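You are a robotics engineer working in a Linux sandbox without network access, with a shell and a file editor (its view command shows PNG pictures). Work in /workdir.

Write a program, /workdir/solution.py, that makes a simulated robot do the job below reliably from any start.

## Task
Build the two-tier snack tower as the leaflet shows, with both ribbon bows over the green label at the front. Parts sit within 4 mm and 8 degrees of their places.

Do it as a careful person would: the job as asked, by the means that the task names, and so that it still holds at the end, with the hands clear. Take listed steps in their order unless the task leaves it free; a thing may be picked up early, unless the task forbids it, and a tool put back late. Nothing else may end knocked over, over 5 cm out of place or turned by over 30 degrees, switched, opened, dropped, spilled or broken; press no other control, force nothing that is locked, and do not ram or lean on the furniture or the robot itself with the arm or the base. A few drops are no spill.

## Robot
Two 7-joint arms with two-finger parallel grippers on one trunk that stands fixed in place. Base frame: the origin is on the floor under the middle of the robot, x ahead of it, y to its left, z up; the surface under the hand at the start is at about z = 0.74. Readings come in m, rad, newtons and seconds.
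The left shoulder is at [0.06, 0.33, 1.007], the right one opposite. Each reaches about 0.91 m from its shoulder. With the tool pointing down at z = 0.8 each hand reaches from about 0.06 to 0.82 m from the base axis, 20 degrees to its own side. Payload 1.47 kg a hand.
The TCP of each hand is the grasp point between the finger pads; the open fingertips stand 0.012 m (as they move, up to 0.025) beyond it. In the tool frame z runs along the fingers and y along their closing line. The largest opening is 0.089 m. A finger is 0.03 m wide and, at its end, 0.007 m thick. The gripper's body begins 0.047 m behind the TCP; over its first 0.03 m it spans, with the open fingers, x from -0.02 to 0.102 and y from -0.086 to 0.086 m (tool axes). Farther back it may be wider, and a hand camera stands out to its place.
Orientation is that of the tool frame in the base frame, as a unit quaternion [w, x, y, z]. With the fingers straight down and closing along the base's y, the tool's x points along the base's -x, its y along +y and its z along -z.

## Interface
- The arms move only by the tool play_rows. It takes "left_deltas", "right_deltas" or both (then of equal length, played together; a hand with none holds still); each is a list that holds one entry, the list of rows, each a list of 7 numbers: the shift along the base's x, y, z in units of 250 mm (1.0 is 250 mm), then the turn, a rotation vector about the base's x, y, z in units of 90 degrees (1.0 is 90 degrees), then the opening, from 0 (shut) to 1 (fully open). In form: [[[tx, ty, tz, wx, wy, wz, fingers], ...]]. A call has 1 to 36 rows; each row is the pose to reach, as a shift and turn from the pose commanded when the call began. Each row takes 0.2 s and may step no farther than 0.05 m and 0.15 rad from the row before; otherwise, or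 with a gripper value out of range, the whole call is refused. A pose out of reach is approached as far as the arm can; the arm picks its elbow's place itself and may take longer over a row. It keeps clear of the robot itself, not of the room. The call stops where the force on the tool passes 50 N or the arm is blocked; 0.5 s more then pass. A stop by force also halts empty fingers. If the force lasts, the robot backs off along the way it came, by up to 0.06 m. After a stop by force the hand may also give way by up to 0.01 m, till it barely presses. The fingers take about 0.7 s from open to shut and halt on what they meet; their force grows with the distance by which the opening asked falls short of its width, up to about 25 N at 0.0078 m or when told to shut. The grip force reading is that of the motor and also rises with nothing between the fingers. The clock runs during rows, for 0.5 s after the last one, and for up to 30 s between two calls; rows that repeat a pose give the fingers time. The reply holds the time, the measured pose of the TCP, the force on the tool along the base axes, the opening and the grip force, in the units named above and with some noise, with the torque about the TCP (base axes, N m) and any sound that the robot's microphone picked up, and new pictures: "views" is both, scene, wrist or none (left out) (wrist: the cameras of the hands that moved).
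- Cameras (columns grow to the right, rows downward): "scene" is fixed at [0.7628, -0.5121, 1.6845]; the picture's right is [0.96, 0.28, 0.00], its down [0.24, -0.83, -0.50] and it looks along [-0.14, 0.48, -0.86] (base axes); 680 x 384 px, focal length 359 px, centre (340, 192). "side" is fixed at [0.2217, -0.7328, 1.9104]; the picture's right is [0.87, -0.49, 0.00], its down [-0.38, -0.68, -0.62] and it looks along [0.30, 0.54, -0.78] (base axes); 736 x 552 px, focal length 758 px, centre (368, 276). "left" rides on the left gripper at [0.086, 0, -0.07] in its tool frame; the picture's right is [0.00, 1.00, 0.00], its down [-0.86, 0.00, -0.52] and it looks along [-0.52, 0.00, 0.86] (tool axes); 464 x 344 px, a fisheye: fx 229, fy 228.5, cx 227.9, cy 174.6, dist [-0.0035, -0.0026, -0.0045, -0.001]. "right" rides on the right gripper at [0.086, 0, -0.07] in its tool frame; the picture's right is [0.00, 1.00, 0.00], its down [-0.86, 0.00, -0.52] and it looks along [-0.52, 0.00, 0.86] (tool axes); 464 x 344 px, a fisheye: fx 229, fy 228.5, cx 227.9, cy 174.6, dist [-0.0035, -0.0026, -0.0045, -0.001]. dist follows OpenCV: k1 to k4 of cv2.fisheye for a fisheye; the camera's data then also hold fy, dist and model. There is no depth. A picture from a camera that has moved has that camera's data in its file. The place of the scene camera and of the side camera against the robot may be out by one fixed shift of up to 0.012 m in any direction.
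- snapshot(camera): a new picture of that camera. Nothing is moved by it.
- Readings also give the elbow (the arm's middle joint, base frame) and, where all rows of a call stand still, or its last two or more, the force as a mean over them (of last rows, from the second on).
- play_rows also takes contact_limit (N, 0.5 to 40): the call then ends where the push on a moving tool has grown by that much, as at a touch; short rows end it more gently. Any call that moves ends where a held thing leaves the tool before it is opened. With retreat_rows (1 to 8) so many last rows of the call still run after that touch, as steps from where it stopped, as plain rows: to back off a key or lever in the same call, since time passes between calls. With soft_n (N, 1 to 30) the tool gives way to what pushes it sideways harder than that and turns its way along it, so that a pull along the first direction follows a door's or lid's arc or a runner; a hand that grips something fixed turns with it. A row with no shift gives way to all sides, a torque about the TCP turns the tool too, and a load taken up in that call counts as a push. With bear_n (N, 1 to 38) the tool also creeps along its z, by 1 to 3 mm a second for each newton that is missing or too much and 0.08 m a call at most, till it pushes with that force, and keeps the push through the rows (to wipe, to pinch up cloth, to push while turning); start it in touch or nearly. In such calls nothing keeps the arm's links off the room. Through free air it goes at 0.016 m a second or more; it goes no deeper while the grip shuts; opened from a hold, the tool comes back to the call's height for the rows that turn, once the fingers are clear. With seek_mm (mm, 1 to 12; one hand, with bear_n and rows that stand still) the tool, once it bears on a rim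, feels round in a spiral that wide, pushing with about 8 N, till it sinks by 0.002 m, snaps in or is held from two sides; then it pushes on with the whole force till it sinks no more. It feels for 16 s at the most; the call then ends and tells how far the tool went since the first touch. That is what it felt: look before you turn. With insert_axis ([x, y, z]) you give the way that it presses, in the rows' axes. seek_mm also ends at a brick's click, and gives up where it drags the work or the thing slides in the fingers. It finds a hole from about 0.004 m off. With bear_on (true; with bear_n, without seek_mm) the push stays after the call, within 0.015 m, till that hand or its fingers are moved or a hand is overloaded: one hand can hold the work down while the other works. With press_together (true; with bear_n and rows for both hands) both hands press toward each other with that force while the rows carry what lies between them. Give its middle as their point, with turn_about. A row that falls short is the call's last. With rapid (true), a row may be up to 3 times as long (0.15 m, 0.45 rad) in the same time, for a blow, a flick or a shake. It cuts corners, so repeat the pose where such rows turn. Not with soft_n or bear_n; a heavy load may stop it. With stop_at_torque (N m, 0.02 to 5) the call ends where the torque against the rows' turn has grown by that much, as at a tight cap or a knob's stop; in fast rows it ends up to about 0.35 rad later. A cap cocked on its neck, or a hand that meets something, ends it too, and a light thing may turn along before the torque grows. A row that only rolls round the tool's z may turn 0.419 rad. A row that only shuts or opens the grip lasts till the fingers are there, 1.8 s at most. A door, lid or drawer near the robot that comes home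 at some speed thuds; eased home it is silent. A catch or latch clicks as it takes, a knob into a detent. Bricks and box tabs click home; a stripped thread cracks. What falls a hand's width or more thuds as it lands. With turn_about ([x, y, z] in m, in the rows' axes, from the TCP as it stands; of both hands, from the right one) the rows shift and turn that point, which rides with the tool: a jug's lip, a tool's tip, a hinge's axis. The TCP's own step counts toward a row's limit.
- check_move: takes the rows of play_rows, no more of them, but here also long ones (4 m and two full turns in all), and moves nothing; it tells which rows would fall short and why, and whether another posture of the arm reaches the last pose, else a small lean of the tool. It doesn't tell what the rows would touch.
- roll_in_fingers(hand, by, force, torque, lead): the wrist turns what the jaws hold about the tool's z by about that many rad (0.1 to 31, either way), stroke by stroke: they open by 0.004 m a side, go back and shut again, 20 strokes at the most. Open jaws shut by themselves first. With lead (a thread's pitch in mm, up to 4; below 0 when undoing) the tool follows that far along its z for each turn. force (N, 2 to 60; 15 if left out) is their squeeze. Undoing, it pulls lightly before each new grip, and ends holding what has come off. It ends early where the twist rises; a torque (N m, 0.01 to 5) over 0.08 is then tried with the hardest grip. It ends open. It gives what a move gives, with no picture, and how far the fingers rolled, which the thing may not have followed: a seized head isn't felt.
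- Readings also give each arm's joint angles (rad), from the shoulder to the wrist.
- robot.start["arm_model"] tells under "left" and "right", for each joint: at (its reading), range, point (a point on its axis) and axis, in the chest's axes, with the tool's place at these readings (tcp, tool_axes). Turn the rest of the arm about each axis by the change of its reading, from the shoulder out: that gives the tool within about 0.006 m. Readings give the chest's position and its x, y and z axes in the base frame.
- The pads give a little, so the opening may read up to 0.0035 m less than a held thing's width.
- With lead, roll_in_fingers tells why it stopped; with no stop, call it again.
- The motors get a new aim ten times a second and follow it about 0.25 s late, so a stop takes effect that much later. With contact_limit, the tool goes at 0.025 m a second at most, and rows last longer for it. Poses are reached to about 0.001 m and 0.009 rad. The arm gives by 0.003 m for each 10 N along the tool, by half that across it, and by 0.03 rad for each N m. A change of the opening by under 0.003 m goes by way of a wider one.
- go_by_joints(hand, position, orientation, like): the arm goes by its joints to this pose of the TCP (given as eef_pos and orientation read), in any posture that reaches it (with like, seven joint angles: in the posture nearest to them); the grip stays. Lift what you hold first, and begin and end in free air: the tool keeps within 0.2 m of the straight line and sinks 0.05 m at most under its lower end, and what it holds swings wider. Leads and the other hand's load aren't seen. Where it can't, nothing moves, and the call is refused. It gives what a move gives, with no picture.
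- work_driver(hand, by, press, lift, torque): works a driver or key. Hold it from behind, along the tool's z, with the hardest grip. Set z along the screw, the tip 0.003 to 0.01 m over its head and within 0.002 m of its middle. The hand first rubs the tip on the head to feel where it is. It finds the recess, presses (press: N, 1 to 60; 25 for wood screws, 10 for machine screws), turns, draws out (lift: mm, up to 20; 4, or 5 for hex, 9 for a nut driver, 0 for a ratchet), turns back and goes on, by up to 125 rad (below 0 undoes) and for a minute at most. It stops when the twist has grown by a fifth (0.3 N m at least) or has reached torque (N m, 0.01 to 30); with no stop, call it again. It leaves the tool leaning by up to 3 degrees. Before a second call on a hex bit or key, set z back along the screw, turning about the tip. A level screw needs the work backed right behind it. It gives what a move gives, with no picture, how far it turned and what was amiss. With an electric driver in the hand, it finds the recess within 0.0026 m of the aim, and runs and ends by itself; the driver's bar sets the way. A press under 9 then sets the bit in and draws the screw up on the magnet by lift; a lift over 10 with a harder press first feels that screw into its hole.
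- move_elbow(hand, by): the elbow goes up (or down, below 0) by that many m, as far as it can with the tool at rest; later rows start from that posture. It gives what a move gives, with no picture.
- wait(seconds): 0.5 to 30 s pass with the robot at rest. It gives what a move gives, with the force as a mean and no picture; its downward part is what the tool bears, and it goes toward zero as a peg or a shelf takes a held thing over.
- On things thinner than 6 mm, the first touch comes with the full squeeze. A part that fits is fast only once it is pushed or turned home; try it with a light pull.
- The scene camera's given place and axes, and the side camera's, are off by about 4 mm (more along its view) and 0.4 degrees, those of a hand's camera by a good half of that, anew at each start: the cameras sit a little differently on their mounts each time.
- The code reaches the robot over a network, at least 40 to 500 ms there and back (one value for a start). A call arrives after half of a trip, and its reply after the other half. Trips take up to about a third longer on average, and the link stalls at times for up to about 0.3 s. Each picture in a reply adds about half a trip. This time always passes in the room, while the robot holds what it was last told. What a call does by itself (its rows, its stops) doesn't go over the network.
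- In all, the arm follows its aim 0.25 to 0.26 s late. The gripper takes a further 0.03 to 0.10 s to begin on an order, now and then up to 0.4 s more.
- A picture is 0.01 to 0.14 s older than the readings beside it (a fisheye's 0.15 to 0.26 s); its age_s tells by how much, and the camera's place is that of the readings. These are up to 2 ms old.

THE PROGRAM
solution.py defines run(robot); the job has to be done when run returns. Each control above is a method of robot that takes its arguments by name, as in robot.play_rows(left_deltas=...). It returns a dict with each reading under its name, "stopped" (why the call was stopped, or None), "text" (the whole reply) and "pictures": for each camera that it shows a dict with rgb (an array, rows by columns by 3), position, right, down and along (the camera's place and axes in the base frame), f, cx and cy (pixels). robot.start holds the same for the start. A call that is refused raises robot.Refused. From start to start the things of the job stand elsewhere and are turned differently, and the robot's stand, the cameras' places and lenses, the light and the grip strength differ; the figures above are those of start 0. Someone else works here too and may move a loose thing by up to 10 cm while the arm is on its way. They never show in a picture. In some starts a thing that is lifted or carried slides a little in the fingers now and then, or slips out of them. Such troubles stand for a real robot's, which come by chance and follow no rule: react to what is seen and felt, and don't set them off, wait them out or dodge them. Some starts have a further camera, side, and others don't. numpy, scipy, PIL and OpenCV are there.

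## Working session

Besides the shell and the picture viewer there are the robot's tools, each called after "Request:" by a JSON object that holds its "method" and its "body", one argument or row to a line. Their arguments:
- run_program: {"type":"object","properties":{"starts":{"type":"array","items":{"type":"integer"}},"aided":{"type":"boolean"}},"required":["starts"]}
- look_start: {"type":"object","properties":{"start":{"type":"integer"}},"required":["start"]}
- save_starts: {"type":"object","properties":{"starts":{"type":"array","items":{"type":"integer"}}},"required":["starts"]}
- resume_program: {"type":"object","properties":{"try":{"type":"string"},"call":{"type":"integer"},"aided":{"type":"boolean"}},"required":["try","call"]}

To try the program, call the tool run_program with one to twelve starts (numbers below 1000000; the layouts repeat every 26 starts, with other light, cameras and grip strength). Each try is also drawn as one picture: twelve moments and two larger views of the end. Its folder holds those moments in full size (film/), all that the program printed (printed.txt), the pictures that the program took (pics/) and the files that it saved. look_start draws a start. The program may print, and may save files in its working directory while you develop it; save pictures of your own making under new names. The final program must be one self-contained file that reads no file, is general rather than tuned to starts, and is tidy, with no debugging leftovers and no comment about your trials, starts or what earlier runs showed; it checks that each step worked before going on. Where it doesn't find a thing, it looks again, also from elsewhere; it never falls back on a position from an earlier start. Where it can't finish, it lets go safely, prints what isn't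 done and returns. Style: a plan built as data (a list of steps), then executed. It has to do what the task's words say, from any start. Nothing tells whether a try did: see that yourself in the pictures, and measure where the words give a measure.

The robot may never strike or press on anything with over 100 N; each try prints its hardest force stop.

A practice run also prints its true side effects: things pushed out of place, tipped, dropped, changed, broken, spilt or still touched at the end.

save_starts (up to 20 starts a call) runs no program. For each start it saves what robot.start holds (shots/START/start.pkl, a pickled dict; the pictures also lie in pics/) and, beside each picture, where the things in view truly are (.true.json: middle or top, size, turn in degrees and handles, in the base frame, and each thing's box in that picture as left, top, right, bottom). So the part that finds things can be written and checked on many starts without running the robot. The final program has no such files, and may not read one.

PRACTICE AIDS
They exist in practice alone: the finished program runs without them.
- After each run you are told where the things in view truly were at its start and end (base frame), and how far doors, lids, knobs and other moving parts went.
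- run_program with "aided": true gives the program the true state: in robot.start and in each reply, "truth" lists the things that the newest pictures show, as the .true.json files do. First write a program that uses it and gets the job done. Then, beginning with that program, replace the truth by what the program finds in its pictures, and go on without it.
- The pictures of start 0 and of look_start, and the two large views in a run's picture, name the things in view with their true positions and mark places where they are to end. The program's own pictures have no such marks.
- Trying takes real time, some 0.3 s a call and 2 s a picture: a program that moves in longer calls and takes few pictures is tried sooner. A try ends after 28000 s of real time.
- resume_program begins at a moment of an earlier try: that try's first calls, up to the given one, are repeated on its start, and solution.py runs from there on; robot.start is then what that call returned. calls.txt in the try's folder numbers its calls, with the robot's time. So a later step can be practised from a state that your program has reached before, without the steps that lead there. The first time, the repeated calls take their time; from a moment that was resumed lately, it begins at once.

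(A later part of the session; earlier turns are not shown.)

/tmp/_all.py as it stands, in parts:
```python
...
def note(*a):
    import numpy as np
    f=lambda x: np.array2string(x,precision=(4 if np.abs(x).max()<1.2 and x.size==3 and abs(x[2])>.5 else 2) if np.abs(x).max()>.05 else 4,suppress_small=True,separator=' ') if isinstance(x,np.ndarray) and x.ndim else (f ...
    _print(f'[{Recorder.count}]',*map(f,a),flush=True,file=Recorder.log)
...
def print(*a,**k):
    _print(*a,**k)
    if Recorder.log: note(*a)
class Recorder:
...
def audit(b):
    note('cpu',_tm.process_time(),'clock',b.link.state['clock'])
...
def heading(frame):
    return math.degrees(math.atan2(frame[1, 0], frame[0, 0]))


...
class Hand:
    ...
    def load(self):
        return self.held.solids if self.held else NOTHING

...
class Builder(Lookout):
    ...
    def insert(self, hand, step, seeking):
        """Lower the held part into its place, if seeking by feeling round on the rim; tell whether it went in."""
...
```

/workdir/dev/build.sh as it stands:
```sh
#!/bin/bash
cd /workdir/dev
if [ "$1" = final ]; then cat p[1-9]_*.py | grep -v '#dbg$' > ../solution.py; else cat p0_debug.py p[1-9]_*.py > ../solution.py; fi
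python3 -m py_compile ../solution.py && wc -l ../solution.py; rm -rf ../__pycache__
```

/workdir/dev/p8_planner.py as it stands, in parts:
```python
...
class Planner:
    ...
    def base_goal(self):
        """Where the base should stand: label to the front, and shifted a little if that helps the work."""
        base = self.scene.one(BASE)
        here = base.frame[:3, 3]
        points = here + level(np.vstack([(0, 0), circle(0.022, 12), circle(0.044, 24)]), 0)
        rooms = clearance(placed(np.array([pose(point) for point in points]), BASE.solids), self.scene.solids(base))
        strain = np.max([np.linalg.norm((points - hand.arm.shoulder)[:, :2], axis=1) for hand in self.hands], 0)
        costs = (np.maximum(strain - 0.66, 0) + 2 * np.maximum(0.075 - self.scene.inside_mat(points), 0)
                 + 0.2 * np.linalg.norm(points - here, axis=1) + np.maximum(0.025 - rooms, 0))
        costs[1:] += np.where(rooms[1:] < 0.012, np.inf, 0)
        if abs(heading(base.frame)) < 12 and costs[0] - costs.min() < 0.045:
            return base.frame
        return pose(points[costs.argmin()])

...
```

View /tmp/v/a.png

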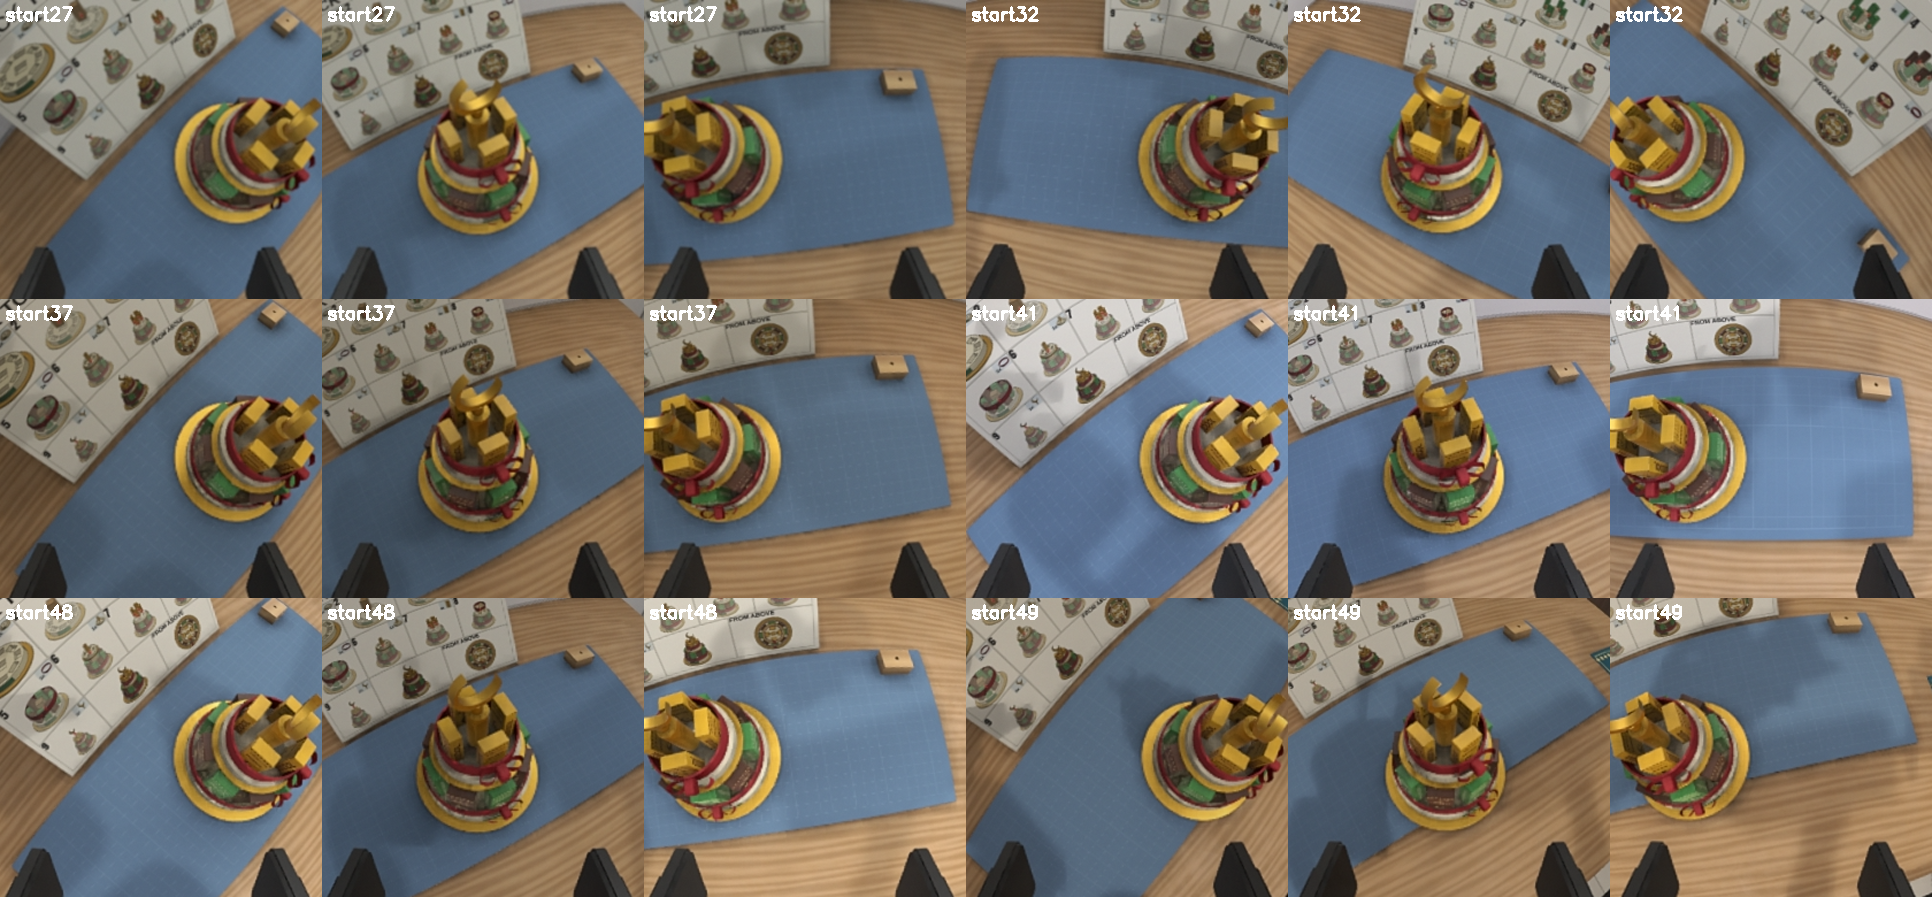

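```bash
cd /workdir; cat dev/tools/sum.sh; N=12 W=170 bash dev/tools/sum.sh 019 | head -130
```

```text
#!/bin/bash
# summary of a run's notes
for d in /workdir/runs/$1_start*; do f=$d/notes.txt
echo "== $(basename $d): picks $(grep -c '] fetch' $f) inserts $(grep -c INSERT $f) seeks $(grep -c SOUGHT $f) refused $(grep -c '] refused' $f) $(grep '] cpu' $f)"
grep -E "Trouble|by rows|posture|SOUND|missing" $f | cut -c1-${W:-150} | head -${N:-12}
grep " final " $f | sed 's/[][]/ /g' | awk '{n=NF; d=sqrt($(n-5)^2+$(n-4)^2+$(n-3)^2); if(d>m){m=d;w=$3} if($(n-2)>a){a=$(n-2);u=$3}} END{if(m)printf "   final worst %.1f mm (%s) %.1f deg (%s)\n",m,w,a,u}'
done
== 019_start27: picks 19 inserts 20 seeks 1 refused 1 [434] cpu 77.6 clock 718
[176] by rows True [ 0.48  0.91  0.3   0.75 -0.5   1.48 -1.65] [ 0.61  0.9  -0.03  0.75 -0.24  1.44 -1.74]
[278] Trouble, set the upper tier on the column: the upper tier slipped out of the fingers.
   final worst 3.9 mm (green) 2.0 deg (crescent)
== 019_start32: picks 20 inserts 17 seeks 0 refused 0 [439] cpu 78.4 clock 742
   final worst 1.9 mm (green) 1.9 deg (brown)
== 019_start37: picks 22 inserts 18 seeks 0 refused 0 [471] cpu 81.4 clock 867
[156] Trouble, put a green pack at the front of the base: the green pack is not where it was.
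   final worst 1.9 mm (small) 1.7 deg (crescent)
== 019_start41: picks 20 inserts 20 seeks 2 refused 0 [459] cpu 80.7 clock 971
   final worst 3.4 mm (green) 3.5 deg (crescent)
== 019_start48: picks 21 inserts 18 seeks 1 refused 0 [462] cpu 78.4 clock 937
   final worst 3.2 mm (green) 3.8 deg (crescent)
== 019_start49: picks 20 inserts 19 seeks 0 refused 0 [447] cpu 76.6 clock 754
[182] SOUND heard: thud
[182] Trouble, put a brown pack at the back left of the base: the brown pack slipped out of the fingers.
   final worst 2.0 mm (green) 1.8 deg (crescent)
== 019_start50: picks 23 inserts 20 seeks 1 refused 0 [526] cpu 89.5 clock 1.01e+03
   final worst 2.0 mm (crescent) 2.1 deg (green)
== 019_start83: picks 23 inserts 17 seeks 0 refused 0 [472] cpu 80 clock 819
[77] Trouble, put a green pack at the back of the base: the green pack is not where it was.
[144] Trouble, put a green pack at the front of the base: the green pack is not where it was.
   final worst 1.8 mm (green) 1.9 deg (crescent)
```

```bash
cd /workdir; for s in 27 32 37 41 48 49 50 83; do echo == $s; grep -E "INSERT|SOUGHT|PUSHED" runs/019_start$s/notes.txt | sed 's/[][]/ /g' | awk '{ if ($2!="INSERT") print; else { n=NF; z=$(n-4); if (z>2.2||z<-2.2) print } }' | cut -c1-140; grep -E "final (cres|small|large)" runs/019_start$s/notes.txt | cut -c1-100; done; grep -n -B12 -A14 "Trouble" runs/019_start27/notes.txt | cut -c1-150;  grep -n -B8 -A10 "Trouble" runs/019_start49/notes.txt | cut -c1-150
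```

```text
== 27
 70  INSERT stand the column in the base's middle   0.    0.58 15.55  0.0848  0.5 0.1 0.5 
 116  INSERT put a green pack at the right of the base  -0.11 -0.02 16.28  0.195  -0.2 -0.6 -0.7 
 201  INSERT put a brown pack at the back left of the base   0.01  0.37 16.34  0.224  -0.5  0.4 -0.9 
 208  INSERT put a brown pack at the back left of the base  -0.45  0.01 16.2   0.375  -0.9 -0.2  0.  
 209  SOUGHT  -0.58 -0.21 -0.49  0.459  0.  0.2 1.  
[433] final large hoop [0.56 0.2  0.01] 0.549 0.38 237
[433] final small hoop [ 0.16 -0.    1.42] 0.729 0.525 341
[433] final crescent topper [-0.54  0.52  0.2 ] 1.98 0.727 297
== 32
[438] final large hoop [-0.05  0.09  0.  ] 0.123 0.552 259
[438] final small hoop [ 0.34 -0.35  1.55] 0.592 0.559 358
[438] final crescent topper [-0.1787  0.4417  0.6557] 1.32 0.702 322
== 37
 255  INSERT put a brown pack at the front right of the base  -0.19 -0.81 16.13  0.389   0.1 -0.5  0.4 
 419  INSERT put a toffee bar at the front of the upper tier  -0.18  0.47 -2.35  0.229  -0.2  0.2  1.5 
[470] final large hoop [ 0.99 -0.03 -0.06] 0.323 0.536 237
[470] final small hoop [-0.85  0.32  1.71] 0.718 0.609 345
[470] final crescent topper [ 0.12 -0.05  0.24] 1.74 0.758 297
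== 41
 96  INSERT put a green pack at the back of the base   0.14  0.27 15.85  0.271   0.2 -0.3  0.3 
 103  INSERT put a green pack at the back of the base   0.25  0.8  16.65  0.327   0.5 -0.5  0.7 
 104  SOUGHT  -0.242  -0.8427 -0.9462  0.776  -0.7  3.8  4.7 
 122  INSERT put a green pack at the right of the base   0.35 -1.85 17.92  0.185  -0.4 -1.1  0.6 
 130  INSERT put a green pack at the right of the base   1.18 -0.45 16.92  0.163  -0.5  0.6  1.  
 131  SOUGHT   0.47 -0.17  0.11  0.29   0.2 -0.3  0.8 
 149  INSERT put a green pack at the left of the base  -0.58 -0.39  3.67  0.342  -2.   1.2  0.1 
 150  PUSHED  -0.0844 -0.5945 -0.7302   -2.3  0.5 -0.3 
 340  INSERT put a toffee bar at the left of the upper tier   0.39  0.13 10.98  0.161  -0.4  0.4 -0.1 
[458] final large hoop [-1.7  -1.06  0.4 ] 1.41 0.555 254
[458] final small hoop [-0.74 -0.72  1.28] 0.15 0.538 338
[458] final crescent topper [0.01 0.37 0.44] 3.51 0.781 288
== 48
 186  INSERT put a brown pack at the back left of the base  -0.45  0.14 16.59  0.159  -0.3 -0.1 -0.5 
 193  INSERT put a brown pack at the back left of the base  -0.27 -0.58 16.28  0.043   0.2 -0.1  0.  
 194  SOUGHT   0.   -0.28 -0.42  0.682  -0.3  1.3  0.3 
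[461] final large hoop [-0.73  2.03 -0.07] 1.47 0.456 237
[461] final small hoop [-0.02  0.34  1.46] 1.09 0.578 346
[461] final crescent topper [-0.2432  0.206   0.524 ] 3.81 0.78 304
== 49
 110  INSERT put a green pack at the left of the base   0.81 -0.67 -2.69  0.338  -0.9 -2.4  0.5 
 204  INSERT put a brown pack at the back left of the base  -0.04 -0.23 16.41  0.172  -0.6  0.5  0.  
 268  INSERT put a brown pack at the front left of the base  -0.34 -0.3  16.41  0.102   0.  -0.5  0.9 
[446] final large hoop [-0.01  0.41 -0.02] 0.31 0.498 227
[446] final small hoop [-1.41  0.32  1.23] 0.174 0.596 337
[446] final crescent topper [-0.13  1.06  0.15] 1.79 0.826 305
== 50
 91  INSERT put a green pack at the back of the base   0.18  0.19 11.3   0.132   0.4 -0.5  0.4 
 92  PUSHED   0.18  0.19 11.2    0.2 0.3 0.8 
 99  INSERT put a green pack at the back of the base  -0.99 -0.28 10.48  0.136  -0.3 -1.1 -1.2 
 100  SOUGHT  -1.34 -1.39 -5.51  2.38  3.1 4.  3.4 
 142  INSERT put a green pack at the left of the base   0.03  0.72 15.82  0.106   0.3 -0.2 -1.  
 326  INSERT set the upper tier on the column   0.01 -0.9   5.84  0.249   0.   0.3 -0.6 
[525] final large hoop [-0.32  0.99  0.08] 1.5 0.339 254
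[525] final small hoop [-0.18  0.75  1.38] 0.274 0.462 364
[525] final crescent topper [-0.02  1.95  0.07] 1.53 0.624 322
== 83
[471] final large hoop [ 1.09 -0.3  -0.04] 1.54 0.368 242
[471] final small hoop [0.19 0.89 1.59] 0.201 0.549 339
[471] final crescent topper [-0.3694  0.1407  0.5164] 1.9 0.772 298
156-[258] gripped 0.0003 [-0.53 -0.76  0.12] 0.382 [-0.5 -0.1 -0.5]
157-[262] follow base [0.24 0.62 0.  ] 0.0248 0.947 38
158-[262] measure large hoop [ 0.1171 -1.1082 -0.718 ] 0.638 0.907 150
159-[265] short right [ 0.0008 -0.      0.003 ] stopped in row 34 (right hand): the force on the tool changed by as much as was asked; the [-0.6  0.  
160-[265] INSERT lower the large hoop round the packs [0.96 0.19 0.06] 0.198 [-0.6  0.   0.5]
161-[269] follow base [ 0.17 -0.2   0.  ] 0.28 0.933 15
162-[269] track large hoop [0.56 0.18 0.01] 0.549 0.632 19
163-[269] STEP set the upper tier on the column 462
164-[269] fetch right upper tier [ 0.6904 -0.1495  0.815 ] slant 1.48e-06 0.026 0.01 8.99e-09
165-[272] track upper tier [0.45 0.25 0.  ] 0.0672 0.97 203
166-[276] gripped -0.0003 [0.152 0.406 0.9  ] 0.163 [-0.5  0.1 -0.2]
167-[278] short right [-0.0005  0.0003  0.0016] stopped in row 6 (right hand): the held thing left the tool; the commanded pose is now the [ 0.6 -0.3 
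168:[278] Trouble, set the upper tier on the column: the upper tier slipped out of the fingers.
169-[285] follow base [ 0.46 -0.79  0.  ] 0.553 0.939 115
170-[285] search upper tier [ 0.692  -0.1498  0.815 ] 9473 0.92 0.97
171-[285] STEP set the upper tier on the column 487
172-[285] fetch right upper tier [ 0.692  -0.1498  0.815 ] slant 0 0.026 0.01 5.43e-07
173-[288] track upper tier [-0.28 -0.28  0.  ] 0.0391 0.975 202
174-[292] gripped -0.0003 [-0.69 -0.69 -0.2 ] 0.373 [-0.4  0.7  0.1]
175-[296] follow base [-0.4  -0.85  0.  ] 0.305 0.733 30
176-[296] track card column [ 0.03  0.51 -0.13] 0.182 0.897 39
177-[296] measure upper tier [0.8  0.5  1.68] 1.67 0.965 141
178-[298] follow base [0.04 1.09 0.  ] 1.16 0.792 24
179-[298] track card column [0. 0. 0.] 3.42e-06 0 0
180-[298] measure upper tier [-1.08  0.21  0.3 ] 0.173 0.986 139
181-[301] short right [0.0008 0.0002 0.0039] stopped in row 8 (right hand): the force on the tool changed by as much as was asked; the  [ 0.1 -1.3  0.
182-[301] INSERT set the upper tier on the column [ 0.9988 -0.0927  0.8999] 0.171 [ 0.1 -1.3  0.3]
101-[172] follow base [-0.16 -0.41  0.  ] 0.02 0.99 104
102-[172] track brown pack [ 0.85 -0.15  0.02] 0.48 0.844 45
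103-[172] STEP put a brown pack at the back left of the base 324
104-[172] fetch left brown pack [0.6494 0.2731 0.795 ] slant 8.54e-07 0.022 0.007 2.55e-05
105-[175] track brown pack [0.18 0.02 0.  ] 0.0835 0.913 69
106-[179] gripped -0.0005 [0.08 0.39 0.4 ] 0.174 [-0.4  0.   0.8]
107-[182] SOUND heard: thud
108-[182] short left [0.0107 0.0281 0.0003] stopped (left hand): the held thing left the tool; the commanded pose is now the measured  [-1.6 -2.2 -0.9
109:[182] Trouble, put a brown pack at the back left of the base: the brown pack slipped out of the fingers.
110-[189] follow base [-0.04  0.52  0.  ] 0.0221 0.998 430
111-[189] search brown pack [0.6454 0.2029 0.795 ] 3685 0.92 0.77
112-[189] STEP put a brown pack at the back left of the base 352
113-[189] fetch left brown pack [0.6454 0.2029 0.795 ] slant 1.21e-06 0.022 0.007 2.63e-05
114-[192] track brown pack [-0.24 -0.14  0.  ] 0.507 0.986 69
115-[196] gripped -0.0003 [-0.84  0.05  0.1 ] 0.118 [-0.1  0.3  1. ]
116-[200] follow base [-0.1  -0.34  0.  ] 0.0206 1 93
117-[200] measure brown pack [-1.39 -0.1   0.09] 0.0302 0.951 41
118-[202] follow base [-0.05  0.34  0.  ] 0.164 1 70
119-[204] short left [-0.0004 -0.0002  0.019 ] stopped in row 5 (left hand): the force on the tool changed by as much as was asked; the c [-0.6  0.5  
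```

```bash
cd /workdir; python3 - <<'E'
import json,glob
out=[]
for s in range(26):
    for f in sorted(glob.glob(f'shots/{s}/pics/*.true.json')):
        d=json.load(open(f)); d=d if isinstance(d,list) else d.get('things',d)
        b=[t for t in d if t.get('name')=='tower base']
        if b:
            t=b[0]; out.append(f"{s}:{[v for k,v in t.items() if 'turn' in k][0]}"); break
print(' '.join(out))
E
du -sh runs; df -h /workdir | tail -1
```

```text
1.9G	runs
/dev/vda        252G  3.7G   78G   5% /Traceback (most recent call last):
  File "<stdin>", line 8, in <module>
IndexError: list index out of range
```

```bash
cd /workdir; python3 - <<'E'
import json,glob
out=[]
for s in range(26):
    for f in sorted(glob.glob(f'shots/{s}/pics/*.true.json')):
        d=json.load(open(f)); d=d if isinstance(d,list) else d.get('things',d)
        b=[t for t in d if t.get('name')=='tower base']
        if b:
            if s==0: print(b[0])
            t=b[0]; out.append(f"{s}:{[v for k,v in t.items() if 'yaw' in k or 'deg' in k or 'turn' in k]}"); break
print(' '.join(out))
E
```

```text
{'name': 'tower base', 'centre': [0.564, 0.008, 0.765], 'size': [0.216, 0.216, 0.032], 'yaw': -90.0, 'tilt': 0, 'foot_top_z': [0.749, 0.781], 'box': [55, 104, 150, 210]}
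0:[-90.0] 1:[178.0] 2:[-90.0] 3:[-90.0] 4:[-90.0] 5:[66.0] 6:[-90.0] 7:[-90.0] 8:[-90.0] 9:[-90.0] 10:[-90.0] 11:[179.0] 12:[179.0] 13:[-90.0] 14:[-90.0] 15:[-90.0] 16:[-90.0] 17:[-90.0] 18:[-90.0] 19:[5.0] 20:[-90.0] 21:[-90.0] 22:[-90.0] 23:[-83.0] 24:[-180.0] 25:[-90.0]
```

```bash
cd /workdir/dev; cat p0_debug.py; python3 - <<'E'
import json,glob
for s in (3,5,11,24):
    d=json.load(open(sorted(glob.glob(f'/workdir/shots/{s}/pics/*scene*.true.json'))[0]))
    d=d if isinstance(d,list) else d.get('things',d)
    print(s,[(t['name'][:6],t['tilt'],t['size']) for t in d if t['tilt']])
E
```

```text
import pickle as _pk, time as _tm
def note(*a):
    import numpy as np
    f=lambda x: np.array2string(x,precision=(4 if np.abs(x).max()<1.2 and x.size==3 and abs(x[2])>.5 else 2) if np.abs(x).max()>.05 else 4,suppress_small=True,separator=' ') if isinstance(x,np.ndarray) and x.ndim else (f'{float(x):.3g}' if isinstance(x,(float,np.floating,np.ndarray)) else str(x))
    _print(f'[{Recorder.count}]',*map(f,a),flush=True,file=Recorder.log)
_print=print
def print(*a,**k):
    _print(*a,**k)
    if Recorder.log: note(*a)
class Recorder:
    log=None; count=0; builder=None; enabled=True
    def __init__(s,robot):
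        if Recorder.enabled: Recorder.log=open('notes.txt','w')
        s.robot=robot; s.start=robot.start; s.Refused=robot.Refused; s.f=open('record.pkl','wb') if Recorder.enabled else None; s.save('start',{},robot.start)
    def save(s,name,args,r):
        import cv2
        if not s.f: return
        r=dict(r)
        b=Recorder.builder
        if b and r.get('pictures'):
            r['_state']=dict(mat=b.scene.mat,things=[(t.shape.name,t.frame,t.step and PLAN.index(t.step)-1) for t in b.scene.things],
                hands={h.side:(h.camera.mount,h.held and (h.held.shape.name,h.held.frame)) for h in b.hands})
        if r.get('pictures'): r['pictures']={k:{**p,'rgb':cv2.imencode('.png',p['rgb'])[1]} for k,p in r['pictures'].items()}
        _pk.dump((name,args,r),s.f); s.f.flush()
    def __getattr__(s,name):
        def call(**args):
            Recorder.count+=1
            try: r=getattr(s.robot,name)(**args)
            except s.Refused as e:
                s.save(name,args,{'refused':str(e)}); raise
            s.save(name,args,r)
            for l in str(r.get('text','')).split('\n'):
                if 'sound' in l.lower() or 'thud' in l: note('SOUND',l[:100])
            return r
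        return call
def audit(b):
    note('cpu',_tm.process_time(),'clock',b.link.state['clock'])
3 [('pandan', 90, [0.038, 0.022, 0.092]), ('chocol', 90, [0.038, 0.022, 0.092]), ('chocol', 90, [0.038, 0.022, 0.092]), ('chocol', 90, [0.038, 0.022, 0.092])]
5 [('pandan', 90, [0.038, 0.022, 0.092])]
11 [('pandan', 90, [0.038, 0.022, 0.092])]
24 [('chocol', 90, [0.038, 0.022, 0.092]), ('toffee', 90, [0.032, 0.016, 0.07])]
```

```bash
cd /workdir/dev; python3 - <<'E'
import sys; sys.path.insert(0,'tools'); from ed import *
sub('p0',"        b=Recorder.builder\n","        b=Recorder.builder\n        if r.get('truth') and r.get('pictures'): Recorder.truths.append(r['truth'])\n")
sub('p0',"enabled=True\n","enabled=True; truths=[]\n")
sub('p0',"def audit(b):\n","""def audit(b):
    if Recorder.truths:
        seen={(t['name'],round(t['centre'][0],2),round(t['centre'][1],2)):t for tr in Recorder.truths[-3:] for t in tr}
        note('TRUTH',len(seen),[(k,t['tilt']) for k,t in seen.items() if t['tilt']>2])
""")
sub('p8',"abs(heading(base.frame)) < 12 and","abs(heading(base.frame)) < 5 and")
E
./build.sh
```

```text
2233 ../solution.py
```

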